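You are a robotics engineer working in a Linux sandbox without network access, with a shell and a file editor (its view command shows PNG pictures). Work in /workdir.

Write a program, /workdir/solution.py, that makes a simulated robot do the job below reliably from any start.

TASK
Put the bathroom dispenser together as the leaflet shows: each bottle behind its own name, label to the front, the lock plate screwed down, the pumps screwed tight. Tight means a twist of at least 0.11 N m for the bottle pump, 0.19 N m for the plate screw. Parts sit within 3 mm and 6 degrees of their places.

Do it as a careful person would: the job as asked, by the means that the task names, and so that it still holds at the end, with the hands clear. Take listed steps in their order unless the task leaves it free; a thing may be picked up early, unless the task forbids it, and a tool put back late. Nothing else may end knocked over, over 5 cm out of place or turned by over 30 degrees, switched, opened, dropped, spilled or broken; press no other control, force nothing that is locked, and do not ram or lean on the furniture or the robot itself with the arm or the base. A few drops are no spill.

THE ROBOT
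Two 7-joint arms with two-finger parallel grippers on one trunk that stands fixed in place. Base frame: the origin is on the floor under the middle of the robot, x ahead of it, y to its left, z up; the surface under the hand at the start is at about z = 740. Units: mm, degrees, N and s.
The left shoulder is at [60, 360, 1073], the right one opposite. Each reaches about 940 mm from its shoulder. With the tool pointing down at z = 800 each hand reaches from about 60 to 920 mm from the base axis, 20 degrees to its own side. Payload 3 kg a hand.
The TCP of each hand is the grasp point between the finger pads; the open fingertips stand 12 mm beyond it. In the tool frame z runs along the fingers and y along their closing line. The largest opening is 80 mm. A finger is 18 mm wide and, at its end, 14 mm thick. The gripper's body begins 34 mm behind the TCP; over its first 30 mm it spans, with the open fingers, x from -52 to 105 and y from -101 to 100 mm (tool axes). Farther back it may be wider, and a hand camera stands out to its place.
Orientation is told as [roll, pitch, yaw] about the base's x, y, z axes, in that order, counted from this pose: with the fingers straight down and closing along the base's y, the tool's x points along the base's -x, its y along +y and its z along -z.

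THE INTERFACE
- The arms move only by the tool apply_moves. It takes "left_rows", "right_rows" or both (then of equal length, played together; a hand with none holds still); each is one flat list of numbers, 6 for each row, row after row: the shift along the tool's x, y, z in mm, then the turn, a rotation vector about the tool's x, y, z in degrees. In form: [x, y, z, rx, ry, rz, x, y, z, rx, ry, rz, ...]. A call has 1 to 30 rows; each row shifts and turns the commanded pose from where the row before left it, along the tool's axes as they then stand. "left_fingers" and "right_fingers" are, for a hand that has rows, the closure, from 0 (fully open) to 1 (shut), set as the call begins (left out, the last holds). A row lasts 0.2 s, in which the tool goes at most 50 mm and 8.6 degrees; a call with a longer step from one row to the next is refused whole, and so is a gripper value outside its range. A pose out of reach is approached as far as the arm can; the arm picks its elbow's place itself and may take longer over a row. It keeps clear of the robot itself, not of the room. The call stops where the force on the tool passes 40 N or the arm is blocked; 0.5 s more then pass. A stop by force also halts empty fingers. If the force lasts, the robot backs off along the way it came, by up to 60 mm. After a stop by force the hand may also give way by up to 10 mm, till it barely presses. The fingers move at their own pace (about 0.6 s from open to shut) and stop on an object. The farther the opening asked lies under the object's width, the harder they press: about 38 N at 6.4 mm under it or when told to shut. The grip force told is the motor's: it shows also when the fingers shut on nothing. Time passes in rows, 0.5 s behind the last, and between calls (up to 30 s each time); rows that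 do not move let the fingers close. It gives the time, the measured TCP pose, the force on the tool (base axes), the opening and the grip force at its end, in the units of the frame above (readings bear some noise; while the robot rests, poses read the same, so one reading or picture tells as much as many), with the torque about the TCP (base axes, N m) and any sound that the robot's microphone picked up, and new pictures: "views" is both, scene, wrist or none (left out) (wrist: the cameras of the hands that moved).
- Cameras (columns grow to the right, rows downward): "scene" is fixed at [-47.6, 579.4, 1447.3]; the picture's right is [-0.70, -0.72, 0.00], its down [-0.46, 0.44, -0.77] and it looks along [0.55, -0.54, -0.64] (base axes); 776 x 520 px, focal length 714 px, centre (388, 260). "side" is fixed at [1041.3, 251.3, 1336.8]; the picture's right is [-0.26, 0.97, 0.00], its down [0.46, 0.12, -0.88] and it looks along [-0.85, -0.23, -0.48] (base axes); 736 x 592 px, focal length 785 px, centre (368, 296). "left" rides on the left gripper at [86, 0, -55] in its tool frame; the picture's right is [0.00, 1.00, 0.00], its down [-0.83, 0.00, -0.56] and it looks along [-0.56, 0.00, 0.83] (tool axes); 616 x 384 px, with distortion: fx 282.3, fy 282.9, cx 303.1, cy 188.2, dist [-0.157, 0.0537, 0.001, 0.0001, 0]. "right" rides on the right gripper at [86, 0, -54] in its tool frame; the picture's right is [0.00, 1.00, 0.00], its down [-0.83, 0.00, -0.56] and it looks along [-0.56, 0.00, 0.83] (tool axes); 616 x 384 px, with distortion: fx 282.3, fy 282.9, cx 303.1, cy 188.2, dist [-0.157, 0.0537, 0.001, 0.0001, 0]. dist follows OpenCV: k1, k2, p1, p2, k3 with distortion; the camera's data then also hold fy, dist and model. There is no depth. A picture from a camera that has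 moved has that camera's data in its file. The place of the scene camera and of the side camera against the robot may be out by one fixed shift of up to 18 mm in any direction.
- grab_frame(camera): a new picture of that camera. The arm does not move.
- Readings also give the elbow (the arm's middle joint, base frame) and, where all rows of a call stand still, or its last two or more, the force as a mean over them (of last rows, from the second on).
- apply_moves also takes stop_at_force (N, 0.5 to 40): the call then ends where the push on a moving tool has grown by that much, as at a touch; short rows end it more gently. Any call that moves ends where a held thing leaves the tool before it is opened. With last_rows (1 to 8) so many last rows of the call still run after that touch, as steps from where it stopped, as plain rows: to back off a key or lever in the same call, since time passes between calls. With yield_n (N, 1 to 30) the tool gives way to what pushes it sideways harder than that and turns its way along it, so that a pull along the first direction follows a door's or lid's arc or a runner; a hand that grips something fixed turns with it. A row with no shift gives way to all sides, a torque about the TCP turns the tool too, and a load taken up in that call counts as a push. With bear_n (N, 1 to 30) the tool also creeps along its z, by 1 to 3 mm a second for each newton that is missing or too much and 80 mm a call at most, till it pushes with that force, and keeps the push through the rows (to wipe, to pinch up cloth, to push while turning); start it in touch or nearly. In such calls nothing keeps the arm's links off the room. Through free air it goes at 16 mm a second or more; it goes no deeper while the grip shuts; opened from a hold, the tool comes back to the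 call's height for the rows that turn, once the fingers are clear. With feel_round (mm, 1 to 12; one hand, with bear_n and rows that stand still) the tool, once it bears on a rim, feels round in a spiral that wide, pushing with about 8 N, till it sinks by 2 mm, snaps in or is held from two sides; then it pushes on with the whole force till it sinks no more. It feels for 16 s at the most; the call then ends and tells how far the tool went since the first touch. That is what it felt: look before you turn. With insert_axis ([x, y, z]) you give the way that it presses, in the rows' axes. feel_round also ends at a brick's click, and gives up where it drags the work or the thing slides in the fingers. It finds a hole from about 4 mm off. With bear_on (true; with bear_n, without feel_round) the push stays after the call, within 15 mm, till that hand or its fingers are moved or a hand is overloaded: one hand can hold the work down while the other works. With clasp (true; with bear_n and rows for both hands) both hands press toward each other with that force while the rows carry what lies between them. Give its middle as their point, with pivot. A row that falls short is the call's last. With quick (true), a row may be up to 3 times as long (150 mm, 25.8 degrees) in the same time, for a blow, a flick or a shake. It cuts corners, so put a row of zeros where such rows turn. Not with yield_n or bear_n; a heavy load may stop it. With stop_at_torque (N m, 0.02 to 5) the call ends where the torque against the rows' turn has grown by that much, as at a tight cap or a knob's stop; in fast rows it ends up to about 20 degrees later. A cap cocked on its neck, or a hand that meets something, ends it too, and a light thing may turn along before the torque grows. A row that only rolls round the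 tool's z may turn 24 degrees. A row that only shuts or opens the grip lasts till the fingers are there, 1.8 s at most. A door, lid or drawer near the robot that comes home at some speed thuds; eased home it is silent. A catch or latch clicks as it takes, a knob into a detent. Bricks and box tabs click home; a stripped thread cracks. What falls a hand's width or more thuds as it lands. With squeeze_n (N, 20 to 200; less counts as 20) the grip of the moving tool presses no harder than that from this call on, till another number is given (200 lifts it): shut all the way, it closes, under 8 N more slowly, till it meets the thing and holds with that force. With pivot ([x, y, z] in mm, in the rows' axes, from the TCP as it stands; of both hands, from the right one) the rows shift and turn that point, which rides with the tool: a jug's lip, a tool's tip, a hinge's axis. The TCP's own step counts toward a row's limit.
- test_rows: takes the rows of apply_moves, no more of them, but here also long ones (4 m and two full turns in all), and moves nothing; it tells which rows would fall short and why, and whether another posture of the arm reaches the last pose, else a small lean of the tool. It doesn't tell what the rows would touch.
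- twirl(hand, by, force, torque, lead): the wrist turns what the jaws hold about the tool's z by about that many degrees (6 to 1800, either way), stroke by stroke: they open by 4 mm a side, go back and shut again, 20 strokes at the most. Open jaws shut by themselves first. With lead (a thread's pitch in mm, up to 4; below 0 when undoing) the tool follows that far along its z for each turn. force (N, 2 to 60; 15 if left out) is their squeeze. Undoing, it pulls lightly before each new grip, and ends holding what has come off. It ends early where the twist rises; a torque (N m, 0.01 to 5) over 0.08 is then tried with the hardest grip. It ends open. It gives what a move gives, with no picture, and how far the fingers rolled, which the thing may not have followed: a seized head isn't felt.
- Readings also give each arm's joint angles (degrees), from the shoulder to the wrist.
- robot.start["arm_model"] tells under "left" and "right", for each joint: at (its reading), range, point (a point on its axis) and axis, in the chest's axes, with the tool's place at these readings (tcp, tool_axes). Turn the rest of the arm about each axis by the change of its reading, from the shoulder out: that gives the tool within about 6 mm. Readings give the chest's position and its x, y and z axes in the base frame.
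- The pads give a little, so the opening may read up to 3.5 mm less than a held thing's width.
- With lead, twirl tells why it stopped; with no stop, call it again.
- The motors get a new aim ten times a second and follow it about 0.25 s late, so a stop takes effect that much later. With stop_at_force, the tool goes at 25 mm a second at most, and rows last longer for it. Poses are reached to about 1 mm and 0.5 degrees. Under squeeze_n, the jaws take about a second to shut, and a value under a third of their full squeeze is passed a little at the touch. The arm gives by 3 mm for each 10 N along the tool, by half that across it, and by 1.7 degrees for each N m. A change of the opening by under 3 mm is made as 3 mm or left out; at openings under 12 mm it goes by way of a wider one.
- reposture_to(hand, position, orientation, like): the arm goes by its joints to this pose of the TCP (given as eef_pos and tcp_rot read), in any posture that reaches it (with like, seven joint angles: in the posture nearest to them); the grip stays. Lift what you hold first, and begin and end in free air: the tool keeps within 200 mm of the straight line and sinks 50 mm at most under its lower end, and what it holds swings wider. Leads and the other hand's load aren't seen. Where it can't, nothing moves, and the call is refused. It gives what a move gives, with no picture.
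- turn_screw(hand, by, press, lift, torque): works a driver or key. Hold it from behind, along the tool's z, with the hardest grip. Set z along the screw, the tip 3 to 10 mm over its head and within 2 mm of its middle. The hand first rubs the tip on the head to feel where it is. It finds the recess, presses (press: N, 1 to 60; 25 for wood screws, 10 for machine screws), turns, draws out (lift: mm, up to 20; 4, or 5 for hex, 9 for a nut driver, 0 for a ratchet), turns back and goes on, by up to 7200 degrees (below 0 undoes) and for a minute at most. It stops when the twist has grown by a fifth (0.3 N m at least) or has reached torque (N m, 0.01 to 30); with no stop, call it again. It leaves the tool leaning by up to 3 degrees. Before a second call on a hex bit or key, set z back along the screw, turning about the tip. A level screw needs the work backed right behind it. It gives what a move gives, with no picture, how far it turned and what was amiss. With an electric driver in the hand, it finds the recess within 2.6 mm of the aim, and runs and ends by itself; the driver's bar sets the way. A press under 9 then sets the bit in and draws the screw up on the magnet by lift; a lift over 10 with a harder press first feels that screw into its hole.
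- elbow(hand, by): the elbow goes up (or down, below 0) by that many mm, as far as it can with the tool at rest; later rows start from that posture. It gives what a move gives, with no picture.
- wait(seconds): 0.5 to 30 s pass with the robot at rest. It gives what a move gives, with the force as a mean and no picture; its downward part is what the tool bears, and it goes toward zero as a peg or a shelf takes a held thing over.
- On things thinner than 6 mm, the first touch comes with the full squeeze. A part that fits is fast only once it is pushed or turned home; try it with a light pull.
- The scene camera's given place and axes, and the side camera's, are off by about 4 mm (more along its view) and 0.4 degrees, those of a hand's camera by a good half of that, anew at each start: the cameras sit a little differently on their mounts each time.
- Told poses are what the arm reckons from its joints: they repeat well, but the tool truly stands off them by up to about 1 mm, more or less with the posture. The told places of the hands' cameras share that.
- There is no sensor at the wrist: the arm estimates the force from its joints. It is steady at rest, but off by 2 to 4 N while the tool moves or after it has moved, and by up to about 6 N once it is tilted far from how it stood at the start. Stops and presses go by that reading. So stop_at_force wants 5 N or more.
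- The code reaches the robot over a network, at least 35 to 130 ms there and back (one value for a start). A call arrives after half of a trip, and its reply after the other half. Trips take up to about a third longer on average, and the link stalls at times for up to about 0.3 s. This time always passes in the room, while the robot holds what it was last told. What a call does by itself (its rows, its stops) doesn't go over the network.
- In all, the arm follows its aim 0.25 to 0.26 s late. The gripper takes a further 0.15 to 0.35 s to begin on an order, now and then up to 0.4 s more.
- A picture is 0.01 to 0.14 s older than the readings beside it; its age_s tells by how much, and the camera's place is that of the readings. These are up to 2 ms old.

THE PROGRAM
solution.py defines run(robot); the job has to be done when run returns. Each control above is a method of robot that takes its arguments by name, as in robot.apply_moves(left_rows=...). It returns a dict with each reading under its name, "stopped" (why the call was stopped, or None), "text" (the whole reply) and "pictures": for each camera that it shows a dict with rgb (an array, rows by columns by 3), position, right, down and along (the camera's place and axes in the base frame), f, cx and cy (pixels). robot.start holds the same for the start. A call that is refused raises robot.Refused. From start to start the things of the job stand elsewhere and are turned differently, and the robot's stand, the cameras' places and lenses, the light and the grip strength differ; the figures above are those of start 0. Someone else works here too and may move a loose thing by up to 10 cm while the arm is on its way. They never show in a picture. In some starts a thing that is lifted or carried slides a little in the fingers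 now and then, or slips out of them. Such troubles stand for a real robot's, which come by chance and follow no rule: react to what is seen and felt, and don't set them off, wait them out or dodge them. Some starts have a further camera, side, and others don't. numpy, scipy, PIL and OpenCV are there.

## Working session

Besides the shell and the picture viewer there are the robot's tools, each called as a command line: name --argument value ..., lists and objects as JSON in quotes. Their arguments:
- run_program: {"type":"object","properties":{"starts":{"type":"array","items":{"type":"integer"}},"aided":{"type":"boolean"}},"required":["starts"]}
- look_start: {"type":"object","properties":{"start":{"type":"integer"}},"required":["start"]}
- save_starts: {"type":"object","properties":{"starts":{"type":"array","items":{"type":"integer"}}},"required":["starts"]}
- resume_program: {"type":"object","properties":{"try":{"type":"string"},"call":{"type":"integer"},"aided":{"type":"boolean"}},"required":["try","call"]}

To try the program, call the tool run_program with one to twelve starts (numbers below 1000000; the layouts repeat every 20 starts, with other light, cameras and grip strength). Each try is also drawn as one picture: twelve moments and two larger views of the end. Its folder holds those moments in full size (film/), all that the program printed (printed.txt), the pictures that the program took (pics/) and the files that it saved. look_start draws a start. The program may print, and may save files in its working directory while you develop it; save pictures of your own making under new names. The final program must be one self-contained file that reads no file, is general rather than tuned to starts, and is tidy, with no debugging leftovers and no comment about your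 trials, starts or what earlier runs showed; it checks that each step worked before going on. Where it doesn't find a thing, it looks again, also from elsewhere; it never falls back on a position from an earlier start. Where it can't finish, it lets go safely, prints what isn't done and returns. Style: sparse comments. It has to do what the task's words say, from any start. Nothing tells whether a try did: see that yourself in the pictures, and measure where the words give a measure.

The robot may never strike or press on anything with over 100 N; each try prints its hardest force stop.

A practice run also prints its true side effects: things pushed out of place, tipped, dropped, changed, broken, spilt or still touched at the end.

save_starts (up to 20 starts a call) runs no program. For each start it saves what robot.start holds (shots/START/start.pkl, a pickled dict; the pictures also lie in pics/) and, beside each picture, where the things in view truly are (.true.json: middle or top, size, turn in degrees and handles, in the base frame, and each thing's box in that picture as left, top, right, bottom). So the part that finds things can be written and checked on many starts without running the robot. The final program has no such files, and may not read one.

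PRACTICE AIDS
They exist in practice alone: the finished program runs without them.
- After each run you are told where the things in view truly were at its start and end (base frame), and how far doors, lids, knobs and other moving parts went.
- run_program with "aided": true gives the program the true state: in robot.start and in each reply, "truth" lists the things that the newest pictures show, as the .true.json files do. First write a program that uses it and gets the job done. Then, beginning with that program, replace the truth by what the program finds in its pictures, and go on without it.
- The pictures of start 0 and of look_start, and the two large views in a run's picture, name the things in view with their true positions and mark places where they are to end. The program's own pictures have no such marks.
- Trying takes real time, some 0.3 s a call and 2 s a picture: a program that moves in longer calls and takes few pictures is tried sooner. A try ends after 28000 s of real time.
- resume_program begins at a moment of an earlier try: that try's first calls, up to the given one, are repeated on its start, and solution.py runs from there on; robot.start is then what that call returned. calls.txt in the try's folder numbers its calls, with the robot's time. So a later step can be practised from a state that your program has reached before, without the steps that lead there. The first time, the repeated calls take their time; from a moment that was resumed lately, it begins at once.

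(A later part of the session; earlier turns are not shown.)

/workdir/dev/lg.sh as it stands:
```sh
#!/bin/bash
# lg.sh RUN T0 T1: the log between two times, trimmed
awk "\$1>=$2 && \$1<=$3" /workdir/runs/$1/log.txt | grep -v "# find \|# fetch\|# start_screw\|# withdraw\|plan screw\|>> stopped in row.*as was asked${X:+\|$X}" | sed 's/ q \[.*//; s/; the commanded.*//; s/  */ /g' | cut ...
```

```bash
cd /workdir; for r in 138 132; do E=$(grep -a "PRINT.*does not find the hole" runs/076_start$r/log.txt | head -1 | awk '{print $1}'); echo "#### $r"; X="settle\| view \|is_caught\|close_on" W=150 dev/lg.sh 076_start$r $((E-125)) $E | head -36; done
```

```text
#### 138
 366 fit lock plate m0.89 v54 [ 614.2 -151. 912.5] yaw -0.0 tilt 0.3 d [ 0. -0.5 0.9] 0.0 HELD | err 0.2 -0.0 1.0 tyaw 0 tilt 0
 366 fit holder m0.00 v54 [ 613.7 -150.3 750. ] yaw 0.0 tilt 0.0 d [0. 0. 0.] 0.0 | err 0.7 -0.3 2.0 tyaw 0 tilt 0
 370 fit lock plate m0.97 v55 [ 613. -150.3 902.1] yaw -0.1 tilt 0.4 d [-0.1 -0.3 0.3] 0.2 HELD | err 1.0 -0.3 0.6 tyaw 0 tilt 0
 370 fit holder m0.00 v55 [ 613.7 -150.3 750. ] yaw 0.0 tilt 0.0 d [0. 0. 0.] 0.0 | err 0.7 -0.3 2.0 tyaw 0 tilt 0
 373 fit lock plate m0.96 v56 [ 613.2 -150.3 901.9] yaw -0.1 tilt 0.2 d [-0. -0.1 0.1] 0.0 HELD | err 0.2 -0.3 1.4 tyaw 0 tilt 0
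 373 fit neck m0.83 v56 [ 613.4 -219.9 896. ] yaw 0.0 tilt 0.0 d [-0.2 -0. 0. ] 0.0 
 378 sink -> False r [ 613.4 -149.1 887.5] [0.2, 0.0, 90.1] F [-0.2, 1.4, -2.4] Tz -0.16 w 43.6
 378 lower -> -8.5 r [ 613.4 -149.1 887.5] [0.2, 0.0, 90.1] F [-0.2, 1.4, -2.4] Tz -0.16 w 43.6
 379 sink -> False r [ 613.5 -149.1 887.6] [0.2, 0.0, 90.1] F [-0.2, 1.4, -2.4] Tz -0.16 w 43.6
 382 sink -> True r [ 614.1 -149.2 884.9] [0.1, 0.0, 90.1] F [1.3, 0.7, -0.8] Tz -0.33 w 43.6
 382 lower -> 3.9 r [ 614.1 -149.2 884.9] [0.1, 0.0, 90.1] F [1.3, 0.7, -0.8] Tz -0.33 w 43.6
 388 fit lock plate m0.99 v57 [ 614.4 -150.2 872. ] yaw 0.1 tilt 0.0 d [0.9 0.1 0. ] 0.1 | err 0.4 -0.2 -0.5 tyaw 0 tilt 0
 388 ===== put in the right screw call 209
 391 fit screw m1.00 v58 [428.5 -65.2 770. ] yaw 0.3 tilt 0.0 d [-0.6 -0.2 0. ] 0.0 | err 0.5 -0.2 -0.0 tyaw 0 tilt 0
 391 # pick screw call 211
 395 fit screw m0.96 v59 [428.6 -65. 770. ] yaw 0.3 tilt 0.0 d [0.1 0.2 0. ] 0.0 | err 0.6 -0.0 -0.0 tyaw 0 tilt 0
 398 fit screw m0.86 v60 [429.2 -64.9 770. ] yaw 0.3 tilt 0.0 d [0.6 0.2 0. ] 0.0 | err 1.2 0.1 -0.0 tyaw 0 tilt 0
 401 sink -> False r [428.8 -65.3 778.8] [0.1, 0.1, 0.4] F [0.5, 0.8, -0.5] Tz -0.12 w 19.6
 402 shut w 7.8
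 403 # hover call 221
 403 low way [429.3 -65. 804.8] [ 510.3 -212.2 804.8] [ 510.3 -212.2 942.8] [ 614.2 -272.2 942.8] [ 614.2 -272.2 918.8]
 410 fit lock plate m0.95 v61 [ 614.7 -149.9 872. ] yaw 0.3 tilt 0.0 d [0.3 0.3 0. ] 0.1 | err 0.7 0.1 -0.5 tyaw 0 tilt 0
 413 fit lock plate m0.97 v62 [ 614.9 -149.8 872. ] yaw 0.1 tilt 0.0 d [0.2 0.1 0. ] 0.1 | err 0.9 0.2 -0.5 tyaw 0 tilt 0
 419 sink -> True r [ 615. -262.9 902.4] [0.0, -0.1, 0.4] F [-0.1, -0.2, -0.1] Tz -0.36 w 7.8
 419 lower -> 0.6 r [ 615. -262.9 902.4] [0.0, -0.1, 0.4] F [-0.1, -0.2, -0.1] Tz -0.36 w 7.8
 424 fit screw hole m0.86 v63 [ 615.1 -272. 877. ] yaw 0.0 tilt 0.0 d [ 0. -0.2 0. ] 0.0 | err 0.1 -0.0 -14.5 tyaw -8 tilt 4
 424 fit screw's he m1.00 v63 [ 618.6 -272. 898.2] yaw 0.0 tilt 0.0 d [ 2.7 -0.1 0. ] 0.0 
 428 fit screw hole m1.00 v64 [ 615.3 -271.9 877. ] yaw 0.0 tilt 0.0 d [0.2 0.1 0. ] 0.0 | err 3.3 0.1 -14.5 tyaw -8 tilt 4
 428 fit screw's he m1.00 v64 [ 615.6 -271.9 898.3] yaw 0.0 tilt 0.0 d [0.1 0. 0. ] 0.0 
 432 sink -> False r [ 611.9 -272.1 901.9] [-0.1, -0.1, 0.4] F [-2.9, -0.2, 4.4] Tz -0.16 w 7.8
 437 fit screw hole m1.00 v65 [ 615.8 -271.8 877. ] yaw 0.0 tilt 0.0 d [0.5 0.1 0. ] 0.0 | err 4.8 0.2 -14.5 tyaw -9 tilt 5
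 437 fit screw's he m1.00 v65 [ 614.7 -271.8 898.1] yaw 0.0 tilt 0.0 d [ 0.1 -0. 0. ] 0.0 
 441 fit screw hole m0.94 v66 [ 615.7 -272. 877. ] yaw 0.0 tilt 0.0 d [-0.1 -0.2 0. ] 0.0 | err 2.7 -0.0 -14.5 tyaw -8 tilt 5
 441 fit screw's he m1.00 v66 [ 616.4 -272. 898.6] yaw 0.0 tilt 0.0 d [0. 0. 0.] 0.0 
 445 fit screw hole m1.00 v67 [ 615.1 -272.1 877. ] yaw 0.0 tilt 0.0 d [-0.6 -0.1 0. ] 0.0 | err 3.1 -0.1 -13.5 tyaw -8 tilt 5
 445 fit screw's he m1.00 v67 [ 615.3 -271.8 897.6] yaw 0.0 tilt 0.0 d [-0. -0. 0.] 0.0 
#### 132
 909 fit lock plate m0.81 v105 [512.1 -99.7 870.9] yaw -0.1 tilt 0.0 d [0.2 0. 0. ] 0.1 | err -0.9 1.3 -1.6 tyaw 0 tilt 0
 914 sink -> True r [ 512. -221.3 894.5] [-0.1, -0.2, 155.3] F [-0.6, 0.3, 1.4] Tz -0.01 w 0.0
 916 proud 1.8 | err -0.1 0.3 -0.3 tyaw 129 tilt 0
 916 ===== put in the left screw call 503
 927 @ elbow left [-26. -41. 87. 143. 32. 54. -86.] 1313.1 -> [-15. -11. 75. 144. -6. 48. -57.] 1387.1
 928 fit screw m0.95 v106 [328.2 44.3 768.9] yaw 0.2 tilt 0.0 d [-0.3 0.5 0. ] 0.0 | err 0.2 -0.7 -1.1 tyaw 0 tilt 0
 932 # pick screw call 509
 938 fit screw m1.00 v107 [328.5 45.1 768.9] yaw 0.2 tilt 0.0 d [0.3 0.8 0. ] 0.0 | err 0.5 0.1 -1.1 tyaw 0 tilt 0
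 940 fit screw m0.85 v108 [329.7 45.2 768.9] yaw 0.2 tilt 0.0 d [1.2 0.1 0. ] 0.0 | err 1.7 0.2 -1.1 tyaw 0 tilt 0
 944 sink -> False r [329.5 45.7 778.4] [0.0, 0.1, 0.5] F [2.1, -0.6, 2.1] Tz 0.03 w 20.1
 946 shut w 8.1
 947 # hover call 520
 947 low way [329.7 45.4 804.4] [392.2 22.3 804.4] [392.2 22.3 942.4] [512.2 22.3 942.4] [512.2 22.3 918.4]
 953 fit lock plate m0.97 v109 [ 514.3 -100.5 870.9] yaw -0.1 tilt 0.0 d [ 2.2 -0.8 0. ] 0.0 | err 1.3 0.5 -1.6 tyaw 0 tilt 0
 955 fit lock plate m0.84 v110 [ 514.6 -100.5 870.9] yaw 0.1 tilt 0.0 d [ 0.3 -0. 0. ] 0.2 | err 1.6 0.5 -1.6 tyaw 0 tilt 0
 959 sink -> True r [514.1 13.8 901.4] [0.2, -0.1, 0.4] F [1.7, 1.1, -0.7] Tz 0.1 w 8.1
 959 lower -> 0.0 r [514.1 13.8 901.4] [0.2, -0.1, 0.4] F [1.7, 1.1, -0.7] Tz 0.1 w 8.1
 962 fit screw hole m1.00 v111 [515.3 21.2 875.9] yaw 0.0 tilt 0.0 d [ 0.9 -0.2 0. ] 0.0 | err 2.3 0.2 -15.6 tyaw -1 tilt 1
 962 fit screw's he m1.00 v111 [516.4 21.3 897.3] yaw 0.0 tilt 0.0 d [ 1.5 -0.1 0. ] 0.0 
 963 fit screw hole m1.00 v112 [515. 21.5 875.9] yaw 0.0 tilt 0.0 d [-0.3 0.3 0. ] 0.0 | err 3.0 0.5 -15.6 tyaw -1 tilt 1
 963 fit screw's he m1.00 v112 [515.3 21.3 897. ] yaw 0.0 tilt 0.0 d [ 0. -0. 0.] 0.0 
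 968 sink -> True r [513.8 21.7 901.1] [-0.2, 0.1, 0.2] F [2.1, -0.2, 0.5] Tz 0.1 w 8.1
 970 fit screw hole m1.00 v113 [515.4 21.4 875.9] yaw 0.0 tilt 0.0 d [ 0.3 -0.1 0. ] 0.0 | err 4.4 0.4 -15.6 tyaw -1 tilt 3
 970 fit screw's he m1.00 v113 [515.3 21.3 896.9] yaw 0.0 tilt 0.0 d [0.3 0. 0. ] 0.0 
 975 sink -> False r [514.4 21.6 901. ] [0.3, -0.2, -0.2] F [0.5, -1.0, 7.0] Tz -0.05 w 8.1
 979 fit screw hole m1.00 v114 [514.9 21.4 875.9] yaw 0.0 tilt 0.0 d [-0.4 -0. 0. ] 0.0 | err 3.9 0.4 -15.6 tyaw -1 tilt 6
 979 fit screw's he m1.00 v114 [515.6 21.2 896.9] yaw 0.0 tilt 0.0 d [0.4 0. 0. ] 0.0 
 983 fit screw hole m1.00 v115 [514.8 21.5 875.9] yaw 0.0 tilt 0.0 d [-0.2 0.1 0. ] 0.0 | err 4.8 0.5 -15.6 tyaw -1 tilt 6
 983 fit screw's he m1.00 v115 [514.7 21.4 897.1] yaw 0.0 tilt 0.0 d [0.1 0. 0. ] 0.0 
 988 sink -> True r [511.7 21.6 901.1] [0.2, 0.0, 0.0] F [2.3, 1.0, 1.3] Tz 0.05 w 8.1
 992 fit screw hole m1.00 v116 [514.8 21.4 875.9] yaw 0.0 tilt 0.0 d [ 0. -0.1 0. ] 0.0 | err 4.8 0.4 -15.6 tyaw -1 tilt 7
 992 fit screw's he m0.94 v116 [515.4 21.2 896.9] yaw 0.0 tilt 0.0 d [0.3 0. 0. ] 0.0 
 996 fit screw hole m1.00 v117 [514.7 21.4 875.9] yaw 0.0 tilt 0.0 d [-0.1 -0. 0. ] 0.0 | err 4.7 0.4 -15.6 tyaw -1 tilt 7
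 996 fit screw's he m0.94 v117 [515.4 21.2 896.9] yaw 0.0 tilt 0.0 d [ 0. -0. 0.] 0.0 
1000 fit screw hole m1.00 v118 [515.1 21.3 875.9] yaw 0.0 tilt 0.0 d [ 0.4 -0.1 0. ] 0.0 | err 6.1 -0.7 -15.6 tyaw 0 tilt 7
1000 fit screw's he m0.88 v118 [514.7 22.2 897.1] yaw 0.0 tilt 0.0 d [0. 0. 0.] 0.0 
```

```bash
cd /workdir/dev; wc -l src/*.py; cat mk.sh; cat ed.py; cat src/g_job.py
```

```text
   108 src/a_head.py
   230 src/b_arm.py
   360 src/c_shapes.py
   376 src/d_vision.py
   184 src/dbg.py
   629 src/e_hands.py
   255 src/f_finder.py
   866 src/g_job.py
     9 src/h_run.py
  3017 total
#!/bin/bash
# builds solution.py: sources, then the given extra files
cd /workdir; cat dev/src/[a-z]_*.py "$@" > solution.py; python3 -m py_compile solution.py && wc -l solution.py
D='/workdir/dev/src/'
def sub(p,a,b):
    s=open(D+p).read(); assert a in s,(p,a); open(D+p,'w').write(s.replace(a,b))
def between(p,a,b,new):
    s=open(D+p).read(); i=s.index(a); j=s.index(b,i+1) if b else len(s); open(D+p,'w').write(s[:i]+new+s[j:])


# ---------------------------------------------------------------- moving things

APPROACH = 130.0
STEEP, FLAT_HAND = 58.0, 105.0
Plan = namedtuple("Plan", "cost hand grasp")


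def anything(hand, grasp):
    return 0.0


def turned(seat):
    """A seat for a round thing, at all yaws."""
    return [Thing(None, compose(seat.local, upright((0, 0, 0), yaw)), carrier=seat.carrier) for yaw in range(0, 360, 30)]


def room_at(spot, cloud, enough):
    return np.linalg.norm((cloud - spot)[:, :2], axis=1).min(initial=enough)


def room_between(given, taken):
    """The gap between two hands while a thing passes from one grasp to the other."""
    shapes = [Thing(gripper(round(opening)), backed(given.pose, back))
              for opening, back in ((given.width, 0), (given.opening, 0), (given.opening, 40))]
    obstacles = Obstacles(shapes)
    return min(obstacles.clearance(gripper(taken.opening), backed(taken.pose, back)) for back in (0, 30, 60))


class Mover(Finder):
    """Chooses hands and grasps, and takes things up. A purpose tells what it costs to go on with a hand and a grasp."""

    def to_seats(self, thing, seats, tilt=None):
        """With a tilt, rough grasps will do too, as long as the hand ends up leaning no more than that."""
        obstacles = self.scene.obstacles(thing)

        def purpose(hand, grasp):
            if grasp.rough and not tilt:
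                return np.inf
            poses = [raised(compose(seat.pose, grasp.pose), 4 * grasp.rough) for seat in seats]
            poses = [pose for pose in poses if -pose[1][2, 2] > np.cos(np.radians(tilt or 90))]
            awkward = [4 * ramp(R[2, 2], -0.5, 0) for _, R in poses]
            return (hand.ease(poses, [grasp] * len(poses), obstacles) + awkward).min(initial=np.inf)

        return purpose

    def to_hands(self, wanted):
        def purpose(hand, grasp):
            gap = max((room_between(grasp, end) for end in wanted.get(hand.other, ())), default=0)
            return 3 * ramp(-gap, -12, -4) if gap > 4 else np.inf

        return purpose

    def plan(self, thing, purpose, start=None, grasps=None):
        """The easiest hand and grasp for a purpose, or None."""
        ghost, obstacles = Thing(thing.model, start or thing.pose), self.scene.obstacles(thing)
        grasps = [grasp for grasp in grasps or self.scene.grasps(ghost) if -grip_on(ghost, grasp)[1][2, 2] > 0.5]
        tools, itself, best = [grip_on(ghost, grasp) for grasp in grasps], Obstacles([ghost]), Plan(np.inf, None, None)
        for hand in self.hands:
            if not hand.load:
                costs = hand.ease(tools, grasps, obstacles) + [grasp.cost for grasp in grasps]
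                for i in np.argsort(costs):
                    if costs[i] < best.cost and itself.clearance(gripper(grasps[i].opening), tools[i]) > 1:
                        best = min(best, Plan(costs[i] + purpose(hand, grasps[i]), hand, grasps[i]), key=lambda plan: plan.cost)
        return best if best.hand else None

    def take(self, thing, plan):
        if not plan:
            for hand in self.hands:
                hand.misses.clear()
            raise Trouble(f"no hand can get at the {thing.name}")
        plan.hand.other.park()
        plan.hand.pick(thing, plan.grasp)
        return plan.hand

    def free_spots(self, thing, lying):
        """Groups of seats on open parts of the board, the nearest and roomiest first."""
        model, obstacles = thing.model, self.scene.obstacles(thing)
        tall = obstacles.cloud[obstacles.cloud[:, 2] > self.scene.floor + 45]
        stances = [(tilt, height) for tilt, height, _ in model.stances
                   if (tilt[2, 2] < 0.7) == lying and abs(height + (model.corners @ tilt[2]).min()) < 3]
        if lying:
            stances = [(spin(swing_between(Z, tilt[:, 2])) @ spin(Z * -thing.roll), height) for tilt, height in stances[:1]]
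        pitch, overhang = 45, 0
        if model is PLATE:
            stances, pitch, overhang = [(LEVEL, REST_HEIGHT)], 30, 40
        spots = carry(self.board.pose, lattice(range(-90, 91, pitch), range(-270, 271, pitch), 0))
        for spot in sorted(spots, key=lambda spot: norm((spot - thing.middle)[:2]) - 8 * room_at(spot, tall, 120)):
            turns = [(spin(Z * yaw) @ self.board.R @ tilt, height) for yaw in range(0, 360, 45) for tilt, height in stances]
            seats = [Thing(model, (at_height(spot - R @ model.middle, self.scene.floor + height), R)) for R, height in turns]
            seats = [seat for seat in seats if self.scene.on_board(seat.corners, overhang).all()
                     and obstacles.clearance(model, raised(seat.pose, 10)) > 8]
            if seats:
                yield seats

    def open_spot(self, elbow_room=0):
        """A point of bare board near its middle, and this far from tall things."""
        cloud = self.scene.obstacles().cloud
        tall = cloud[cloud[:, 2] > self.scene.floor + 45]
        spots = carry(self.board.pose, lattice(np.linspace(-60, 90, 6), np.arange(-240, 241, 30), 0))
        rooms = vec(*(room_at(spot, cloud, 70) + room_at(spot, tall, elbow_room) for spot in spots))
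        return spots[np.argmin(np.linalg.norm(spots - self.board.p, axis=1) - 8 * rooms)]

    def set_down(self, hand, seats):
        thing, seat = hand.load, hand.easiest(seats)
        if seat.carrier:
            return hand.put_in(seat, 15 - thing.model.corners[:, 2].min(), 4)
        hand.other.park()
        hand.bring(raised(hand.holding_at(seat.pose), 25))
        if hand.lower(seat.pose) > 8 and not seat.lies:
            raise Trouble(f"the {thing.name} does not come to stand on the board")
        hand.leave(None)
        thing.pose, thing.found = seat.pose, not seat.lies and thing is not self.plate
        hand.withdraw(min(80, hand.width + 18))

    def put_aside(self, hand):
        """Leaves a hand's load where it is safe."""
        thing = hand.load
        holes = [turned(seat) for seat in self.seats(thing) if thing in self.pumps + self.screws and self.is_free(seat, thing)]
        for stops in itertools.chain(holes, self.free_spots(thing, False), self.free_spots(thing, True)):
            if np.isfinite(self.to_seats(thing, stops, FLAT_HAND if stops[0].carrier else STEEP)(hand, hand.hold)):
                return self.set_down(hand, stops)
        raise Trouble(f"there is no room to put the {thing.name} down")

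    def move_to(self, thing, stops, tilt):
        self.set_down(self.fetch(thing, self.to_seats(thing, stops, tilt)), stops)
        self.find(thing)

    def rough_grasps(self, thing):
        """The most promising ways to get hold of a thing at all."""
        makeshifts = self.scene.snatches(thing) if thing.tipped else self.scene.levelled(thing, thing.model.makeshifts)
        grasps = self.scene.grasps(thing) + makeshifts
        obstacles, tools = self.scene.obstacles(thing), [grip_on(thing, grasp) for grasp in grasps]
        costs = np.min([hand.ease(tools, grasps, obstacles) for hand in self.hands], axis=0) + [grasp.cost for grasp in grasps]
        grasps = [grasps[i] for i in np.argsort(costs)[:50] if np.isfinite(costs[i])]
        return [self.scene.centred(thing, grasp, obstacles) if grasp.start else grasp for grasp in grasps]

    def shift(self, thing, purpose):
        """Moves a thing to where it can be taken up for a purpose."""
        grasps, options = self.rough_grasps(thing), []
        for stops in itertools.islice(self.free_spots(thing, thing.tipped), 14 if grasps else 0):
            for stop in stops:
                onward = self.plan(thing, purpose, stop.pose)
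                if onward:
                    options.append((onward.cost + norm(stop.p - thing.p) / 300, stop))
        best = None
        for cost, stop in sorted(options, key=lambda option: option[0]):
            plan = (not best or cost < best[0] - 2) and self.plan(thing, self.to_seats(thing, [stop], STEEP), grasps=grasps)
            if plan and (not best or cost + plan.cost < best[0]):
                best = cost + plan.cost, plan, stop
        if best:
            self.set_down(self.take(thing, best[1]), [best[2]])
            self.find(thing)

    def pushers(self, thing, way):
        """The costs of pushing a thing this way with the shut fingers, and the poses from which they start."""
        itself, ahead, ground = Obstacles([thing]), unit(way), thing.corners[:, 2].min()
        levels = (0.8 if thing.lies else 12,) if thing in self.screws else (2, REST_HEIGHT + 3)
        for turn, lean, level, aside in itertools.product(SIDES, (0, 20, -20, 40, -40, 52, -52), levels, (0, -6, 6)):
            point = at_height(thing.middle + aside * np.cross(Z, ahead), ground + level)
            p, R = fingertips_at(point, pointing(heading(way) + turn, lean))
            backs = (back for back in range(0, 200, 4) if itself.clearance(gripper(0), (p - back * ahead, R)) > 3)
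            back = next(backs, 0)
            if back:
                yield abs(lean) / 20 + level / 10 + abs(aside) / 5, (p - back * ahead, R)

    def haul(self, plate):
        """Drags the plate lengthwise toward the open, left part of the board. Returns whether that could be done."""
        obstacles, ahead = self.scene.obstacles(plate), unit(at_height(plate.R[:, 1] * np.sign(plate.R[1, 1]), 0))

        def way_with(grasp):
            p, R = grip_on(plate, grasp)
            for way in np.outer(range(5, 206, 5), ahead):
                if (obstacles.clearance(gripper(grasp.opening), (p + way + 3 * Z, R)) < 3
                        or obstacles.clearance(PLATE, (plate.p + way + 18 * Z, plate.R)) < -2
                        or not self.scene.on_board((plate.middle + way + 100 * ahead)[None])):
                    break
            return way - 5 * ahead

        def purpose(hand, grasp):
            (p, R), way = grip_on(plate, grasp), way_with(grasp)
            return 20 - norm(way) / 10 + hand.ease([(p + way + 3 * Z, R)], [grasp], obstacles)[0] if norm(way) > 9 else np.inf

        plan = self.plan(plate, purpose, grasps=self.scene.levelled(plate, PLATE_GRIPS))
        if plan:
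            goal = plate.p + way_with(plan.grasp) + 3 * Z, plate.R
            hand = self.take(plate, plan)
            hand.sink(hand.holding_at(goal), 15)
            hand.leave(None)
            hand.withdraw(plan.grasp.opening)
            plate.found = False
            self.find(plate)
        return bool(plan)

    def sweep(self, thing, purpose, grasps=None):
        """Pushes a hemmed-in thing along the board to where there is more room."""
        if thing is self.plate and self.haul(thing):
            return
        scene, obstacles, shut = self.scene, self.scene.obstacles(thing), Grasp(None, 0, 0)
        tall = obstacles.cloud[obstacles.cloud[:, 2] > scene.floor + 45]
        least = min(0, obstacles.clearance(thing.model, raised(thing.pose, 2)) - 1.5)
        lengthwise = unit(at_height(thing.R[:, 2] + 1e-6, 0))
        options = []
        for ahead in (lengthwise, -lengthwise, *ring(0 * Z, 1, 16) @ self.holder.R.T):
            for length in range(10, 251, 10):
                end = Thing(thing.model, raised((thing.p + length * ahead, thing.R), 2))
                gap = obstacles.clearance(thing.model, end.pose)
                if gap < least or scene.on_board(end.corners, -8).mean() < scene.on_board(thing.corners, -8).mean():
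                    break
                if length in (30, 60, 100, 160, 250):
                    stuck = not self.plan(thing, purpose, (thing.p + length * ahead, thing.R), grasps)
                    options.append((length / 60 - room_at(end.middle, tall, 120) / 20 - gap / 10 + 7 * stuck, length * ahead))
        best = np.inf, None, None, None
        for base, way in sorted(options, key=lambda option: option[0]):
            pushers = [(cost, (p, R)) for cost, (p, R) in (self.pushers(thing, way) if base < best[0] - 2 else ())
                       if all(obstacles.clearance(gripper(0), (p + share * way, R)) > 1.5 for share in np.linspace(0, 1, 9))]
            for hand in (hand for hand in self.hands if pushers and not hand.load):
                costs = base + vec(*(cost for cost, _ in pushers))
                for share in (0, 1):
                    costs += hand.ease([(p + share * way, R) for _, (p, R) in pushers], [shut] * len(pushers), obstacles) / 2
                best = min(best, (costs.min(), hand, pushers[costs.argmin()][1], way), key=lambda entry: entry[0])
        if best[1]:
            best[1].push(thing, *best[2:])
            self.find(thing)

    def shed(self, hand):
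        """Lets a screw that sits anyhow in the fingers down on an open part of the board."""
        screw, spot = hand.load, self.open_spot(170)
        tools = [(spot + Z * FINGERTIP, pointing(yaw)) for yaw in range(0, 360, 30)]
        costs = hand.ease([raised(tool, 1) for tool in tools], [Grasp(None, 30, 0)] * len(tools), self.scene.obstacles())
        tool = tools[np.argmin(costs)]
        hand.other.park()
        hand.bring(raised(tool, 22))
        hand.sink(raised(tool, 1), 8, 1.5)
        hand.leave(None)
        screw.pose, screw.found = upright(spot), False
        hand.withdraw(30)

    def gather(self, screw, _):
        """Gets a hemmed-in screw out into the open."""
        plan = self.plan(screw, anything, grasps=self.scene.pinches(screw))
        if not plan:
            self.sweep(screw, anything, self.scene.pinches(screw)[::13])
            plan = self.plan(screw, anything, grasps=self.scene.pinches(screw))
        self.shed(self.take(screw, plan))
        self.find(screw)

    def topple(self, screw):
        """Pushes over a screw that stands on its head."""
        self.sweep(screw, anything)
        screw.found = False
        self.find(screw)

    def fetch(self, thing, purpose):
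        """Takes a thing up for a purpose, first moving it to a better place if need be."""
        if thing.held:
            if np.isfinite(purpose(thing.carrier, thing.carrier.hold)):
                return thing.carrier
            self.put_aside(thing.carrier)
            self.find(thing)
        plan = self.plan(thing, purpose)
        for help_out in (self.gather,) if thing in self.screws else (self.shift, self.sweep):
            if not plan:
                help_out(thing, purpose)
                plan = self.plan(thing, purpose)
< truncated lines 286-576 >
...  hand.settle((p + Z * 12, R))
        if hand.sink((at_height(p, max(p[2], lowest)), R)):
            raise Trouble("the fingers met something on their way to the screw")
        for turn in (90, -90) * 2 * leaning:
            hand.grip(0, 20)
            hand.grip(20)
            hand.roll(turn)
        for z in np.maximum(lowest, p[2] - np.arange(0, travel, lead)):
            hand.settle((at_height(p, z), R), tolerance=0.6)
            if hand.grip(0, 20) < 6:
                break
            hand.play([[0, 0, min(1.5, z - lowest), 0, 0, 0]])
            hand.roll(STROKE)
            hand.grip(20)
            hand.play([[0, 0, -3, 0, 0, 0]])
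            hand.roll(-STROKE)
        hand.grip(20)
        hand.go((p + Z * 15, R), step=8.0)

    def run_down(self, y, rest):
        """Turns a screw in till its head is felt to be no more than this far above the plate."""
        screw = self.screw_in[y]
        hand = self.looker(screw.p)
        hand.reach((screw.p + Z * 30, pointing(self.stroke_start(hand, screw))), 20)
        proud = self.feel_head(hand, screw, y)
        for _ in range(4):
            if rest + 1.3 < proud < 10:
                leaning = int(proud > SCREW_LOOSE - SCREW_HEAD + 1.6)
                if not leaning:
                    self.locate_head(hand, screw)
                self.twiddle(hand, screw, 0.5 if leaning else proud - rest, leaning)
                proud = self.feel_head(hand, screw, y)
        if proud > -2.5 and self.is_off_post(y, 5):
            del self.screw_in[y]
            self.put_aside(self.fetch(screw, anything))
            raise Trouble("the screw was beside its post")
        if not -2.5 < proud <= rest + 1.3:
            del self.screw_in[y]
            screw.found, screw.phantoms = False, [self.plate.at(0, y, PLATE_THICKNESS)] * bool(proud < 0)
            if 6 < proud < 10:
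                self.true_plate(y)
            raise Trouble("the screw does not go down its thread")
        self.proud[screw] = rest

    def driving_room(self, hand, screw):
        start = self.stroke_start(hand, screw)
        return hand.room([(screw.p + Z * 220, pointing(start - turn)) for turn in np.linspace(0, STROKE, 4)]).min()

    def take_driver(self, screw):
        """Brings the screwdriver end-on into a hand that can turn the screw."""
        loose = [other for other in self.screws if other not in self.done]
        users = [hand for hand in self.hands if all(self.driving_room(hand, other) > 10 for other in loose)]
        users = users or [max(self.hands, key=lambda hand: self.driving_room(hand, screw))]
        if self.driver.held and (self.driver.carrier.other if self.driver.crosswise else self.driver.carrier) not in users:
            self.return_driver()
        if not self.driver.held:
            self.find(self.driver)
            self.driver_home = self.driver_home or Thing(DRIVER, self.driver.pose)
            self.fetch(self.driver, self.to_hands(dict.fromkeys(users, DRIVER.grasps)))
        if self.driver.crosswise:
            self.hand_over(self.driver, DRIVER.grasps)
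        return self.driver.carrier

    def driver_is_home(self):
        driver, home = self.driver, self.driver_home
        self.find(driver)
        return not driver.held and norm(driver.middle - home.middle) < 20 and driver.R[:, 2] @ home.R[:, 2] > 0.98

    def return_driver(self):
        driver, homeward = self.driver, self.to_seats(self.driver, [self.driver_home], STEEP)
        if driver.held and not driver.crosswise:
            grasps = self.scene.grasps(self.driver_home)
            costs = [grasp.cost + min(12, homeward(driver.carrier.other, grasp)) for grasp in grasps]
            self.hand_over(driver, [grasp._replace(cost=cost) for grasp, cost in zip(grasps, costs)])
        if not self.driver_is_home():
            self.set_down(self.fetch(driver, homeward), [self.driver_home])
            driver.found = True
            if not self.driver_is_home():
                raise Trouble("the screwdriver does not lie where it was put")
        self.driver_home = None

    @property
    def tip(self):
        """The tip of the held screwdriver, in the tool's frame."""
        return carry(self.driver.local, DRIVER_TIP)

    def shift_tip(self, tip):
        """Swings and slides the screwdriver in the fingers so that its tip is here."""
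        R = spin(swing_between(self.driver.local[1][:, 2], unit(tip))) @ self.driver.local[1]
        self.driver.local = tip - R @ DRIVER_TIP, R

    def locate_bit(self, hand, tool):
        """Looks at the screwdriver's bit against the bare board."""
        hand.bring(tool)
        view = hand.view()
        self.scene.shows(self.driver, [view])
        self.shift_tip(carry(inverse(hand.pose), tip_of(self.driver.at(*DRIVER_TIP), self.driver.R[:, 2], view)))

    def gauge_bit(self, hand):
        """Touches the plate with the bit, which tells how far along the camera's ray it is."""
        hand.press(4, 5)
        eye, tip = hand.lens.mount[0], self.tip
        deeper = self.driver.at(*DRIVER_TIP)[2] - self.plate.at(0, 0, PLATE_THICKNESS)[2]
        if abs(deeper) > 8:
            raise Trouble("the screwdriver's bit does not reach the plate where it should")
        self.shift_tip(tip + (tip - eye) * deeper / (tip - eye)[2])

    def stroke(self, hand, idle):
        """Turns the screwdriver as far as the wrist goes. Returns whether the screw holds against it."""
        start, row = hand.pose[1], [0, 0, 0, *6.2 * unit(self.tip)]
        for _ in range(3):
            rows = int((STROKE - turn_since(start, hand.pose[1], STROKE / 2)) / 6.2)
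            if rows < 2 or not hand.play([row] * rows, pivot=self.tip, bear_n=9, stop_at_torque=0.35):
                break
            twists = [0]
            while len(twists) < 6:
                twists.append(hand.nudge(self.tip, bear_n=9) - idle)
                if np.mean(twists[-2:]) > SCREW_TWIST:
                    return True
        return False

    def draw_bit(self, hand):
        """Eases the twist, so that the bit comes out without lifting the holder."""
        axis = unit(self.tip)
        for _ in range(4):
            hand.play([[0, 0, 0, *axis * -3], STILL], pivot=self.tip)
            hand.play([[*axis * -5.5, 0, 0, 0]] * 2 + [STILL] * 2)
            if hand.read("wrist_force")[2] > -5:
                break
            hand.play([[*axis * 7, 0, 0, 0]])

    def tighten_screw(self, y):
        screw = self.screw_in[y]
        hand = self.take_driver(screw)
        start = pointing(self.stroke_start(hand, screw))
        beside = 11 * start[:, 1] * np.sign(start[:, 1] @ (self.plate.p - screw.p))
        screw.pose = self.plate.seat(0, y, PLATE_THICKNESS + SCREW_HEAD).pose

        def at(point):
            R = spin(swing_between(start @ unit(self.tip), -Z)) @ start
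            return point - R @ self.tip, R

        hand.other.park()
        self.locate_bit(hand, at(self.open_spot() + Z * 40))
        hand.bring(at(screw.p + beside + Z * 14))
        idle = hand.idle_torque(self.tip)
        self.locate_head(hand, screw)
        hand.settle(at(screw.p + beside + Z * 2), self.tip)
        self.gauge_bit(hand)
        for shift in (0, 0, 1.2, -1.2, 0, 0):
            hand.go(at(screw.p + beside + Z * 5))
            self.locate_head(hand, screw)
            hand.settle(at(screw.p + shift * start[:, 0] + Z * 3), self.tip, 0.25)
            hand.press(9, 5)
            tight = self.stroke(hand, idle)
            self.draw_bit(hand)
            if tight:
                self.done.add(screw)
                return hand.go(hand.above(raised(hand.aim, 25)), step=10.0)
        raise Trouble("the screw does not get tight")

    def set_pump(self, bottle):
        """Stands a pump in a bottle. It will be tight after whole turns, so its nozzle has to point to the front now."""
        seat = bottle.seat(0, 0, BOTTLE_HEIGHT + PUMP_LOOSE, yaw=wrap(self.holder.yaw - bottle.yaw))
        pump = self.spare(self.pumps, self.pump_on, bottle.p)
        self.find(pump)
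        if pump.fallen:
            self.move_to(pump, turned(seat), FLAT_HAND)
        if not pump.held:
            self.read_nozzle(pump)
        for _ in range(3):
            self.fetch(pump, self.to_seats(pump, [seat])).put_in(seat, PUMP_TUBE - PUMP_LOOSE + 10, 3)
            pump.pose = upright(at_height(pump.p, seat.p[2]), pump.yaw)
            self.read_nozzle(pump)
            if abs(wrap(pump.yaw - self.holder.yaw)) < 3.5:
                break
        self.pump_on[bottle], self.to_turn[pump] = pump, 360 * PUMP_TURNS

    def turn_pump(self, hand, pump, angle):
        """One clockwise stroke on the collar. Where the thread ends, it goes on a little and returns the twist felt."""
        start = min((pointing(pump.yaw + half) for half in (0, 180)),
                    key=lambda R: abs(hand.wrist_angle(pump.p, R) - hand.side * angle / 2 - hand.WRIST_MID))
        over = pump.p + Z * 50, start
        if norm(hand.aim[0] - over[0]) > 10:
            hand.reach(over, 50)
        hand.go(over, opening=50)
        hand.check(pump)
        hand.settle((pump.p + Z * 50, start))
        if hand.sink((pump.p, start), step=8.0):
            raise Trouble("the fingers met something on their way to the pump")
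        if hand.grip(0, PUMP.squeeze) < 28:
            raise Trouble("the pump was not gripped well")
        hand.press(4, 3)
        stopped = hand.roll(angle, 20, bear_n=4, stop_at_torque=0.8)
        at_end = angle > 0 and (stopped or self.to_turn[pump] < 190)
        twists = [hand.nudge(bear_n=4) for _ in range(5 if at_end else 0)]
        turned = turn_since(start, hand.pose[1], angle / 2)
        self.to_turn[pump] -= turned
        pump.pose = pump.p - Z * PUMP_PITCH * turned / 360, spin(Z * -turned) @ pump.R
        hand.grip(61)
        if hand.sink((pump.p + Z * 50, hand.aim[1]), step=8.0):
            raise Trouble("the fingers caught on the pump")
        return np.mean(twists[2:]) - hand.idle_torque() if at_end else None

    def tighten_pump(self, bottle):
        """It is tight when the wrist feels the twist and the nozzle stays behind the fingers."""
        pump = self.pump_on[bottle]
        hand = min(self.hands, key=lambda hand: norm(bottle.p - hand.shoulder) + 0.3 * norm(bottle.p - hand.aim[0]))
        hand.other.park()
        for _ in range(10):
            twist = self.turn_pump(hand, pump, np.clip(self.to_turn[pump], 20, 180))
            if twist is not None:
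                lag = self.read_nozzle(pump)
                self.to_turn[pump] += lag
                pump.pose = raised(pump.pose, PUMP_PITCH * lag / 360)
                if lag > 7 and twist > PUMP_TWIST:
                    break
        else:
            raise Trouble("the pump does not get tight")
        if self.to_turn[pump] > 180 or abs(wrap(pump.yaw - self.holder.yaw)) > 5 and self.redone[bottle] < 3:
            self.redone[bottle] += 1
            for _ in range(2 * PUMP_TURNS):
                self.turn_pump(hand, pump, -180)
            del self.pump_on[bottle]
            raise Trouble("it got tight at the wrong angle")
        self.done.add(pump)

    def pending(self):
        """The steps that are still to do, in their order."""
        if not self.pocket:
            yield "find the parts", self.survey
        first, middle, last = sorted(self.bottles, key=lambda bottle: self.pocket.get(bottle, 0))
        for bottle in (bottle for bottle in (first, last, middle) if bottle not in self.done):
            if bottle is middle and not self.plate_aside:
                yield "lay the lock plate aside", self.lay_plate_aside
            yield f"seat the {bottle.name}", partial(self.seat_bottle, bottle)
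        if self.plate not in self.done:
            yield "lay the lock plate", self.lay_plate
        posts = dict(zip(("left", "right"), POSTS))
        for side, rest in (("right", 2), ("left", 0), ("right", 0)):
            if posts[side] not in self.screw_in:
                yield f"put in the {side} screw", partial(self.start_screw, posts[side])
            if self.proud.get(self.screw_in.get(posts[side]), np.inf) > rest:
                yield f"turn in the {side} screw", partial(self.run_down, posts[side], rest)
        for side, y in reversed(posts.items()):
            if self.screw_in.get(y) not in self.done:
                yield f"tighten the {side} screw", partial(self.tighten_screw, y)
        if self.driver_home:
            yield "put the screwdriver back", self.return_driver
        for bottle in (first, middle, last):
            if bottle not in self.pump_on:
                yield f"put a pump on the {bottle.name}", partial(self.set_pump, bottle)
            if self.pump_on.get(bottle) not in self.done:
                yield f"tighten the pump on the {bottle.name}", partial(self.tighten_pump, bottle)
        if self.holder not in self.done:
            yield "look the dispenser over", self.look_over

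    def look_over(self):
        """Takes both hands well away, and looks at the work from above."""
        views = [self.overview(self.right, self.holder.p)]
        if not self.scene.shows(self.plate, views):
            raise Trouble("the dispenser is not where it was")
        self.done.add(self.holder)

    def let_go(self, hand):
        if hand.load is self.driver:
            self.return_driver()
        else:
            self.put_aside(hand)

    def recover(self, afresh):
        """Brings both hands into free air and takes stock. To begin afresh, they put down what they were working with."""
        loads = [hand.load for hand in self.hands if hand.load]
        for hand in sorted(self.hands, key=lambda hand: bool(hand.load)):
            hand.retreat()
        for hand in self.hands:
            if hand.load:
                hand.find_load()
        if self.pocket:
            self.find(self.holder)
        for thing in loads:
            thing.found = thing.found or self.look_for(thing)
        for hand in self.hands:
            if afresh and hand.load:
                self.let_go(hand)

    def assemble(self):
        tries, failed = Counter(), None
        while max(tries.values(), default=0) < TRIES:
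            name = "take stock"
            try:
                if failed:
                    self.recover(afresh=tries[failed] % 3 == 0)
                name, step = next(self.pending(), (None, None))
                if not step:
                    return
                step()
                failed = None
            except Exception as trouble:
                print(f"Could not {name}: {trouble}.")
                tries[name] += 1
                failed = name

    def give_up(self):
        """Puts down what the hands hold and takes them away, as far as that can be done."""
        for action in (Hand.retreat, self.let_go, Hand.park):
            for hand in self.hands:
                if hand.load or action != self.let_go:
                    with suppress(Exception):
                        action(hand)
```

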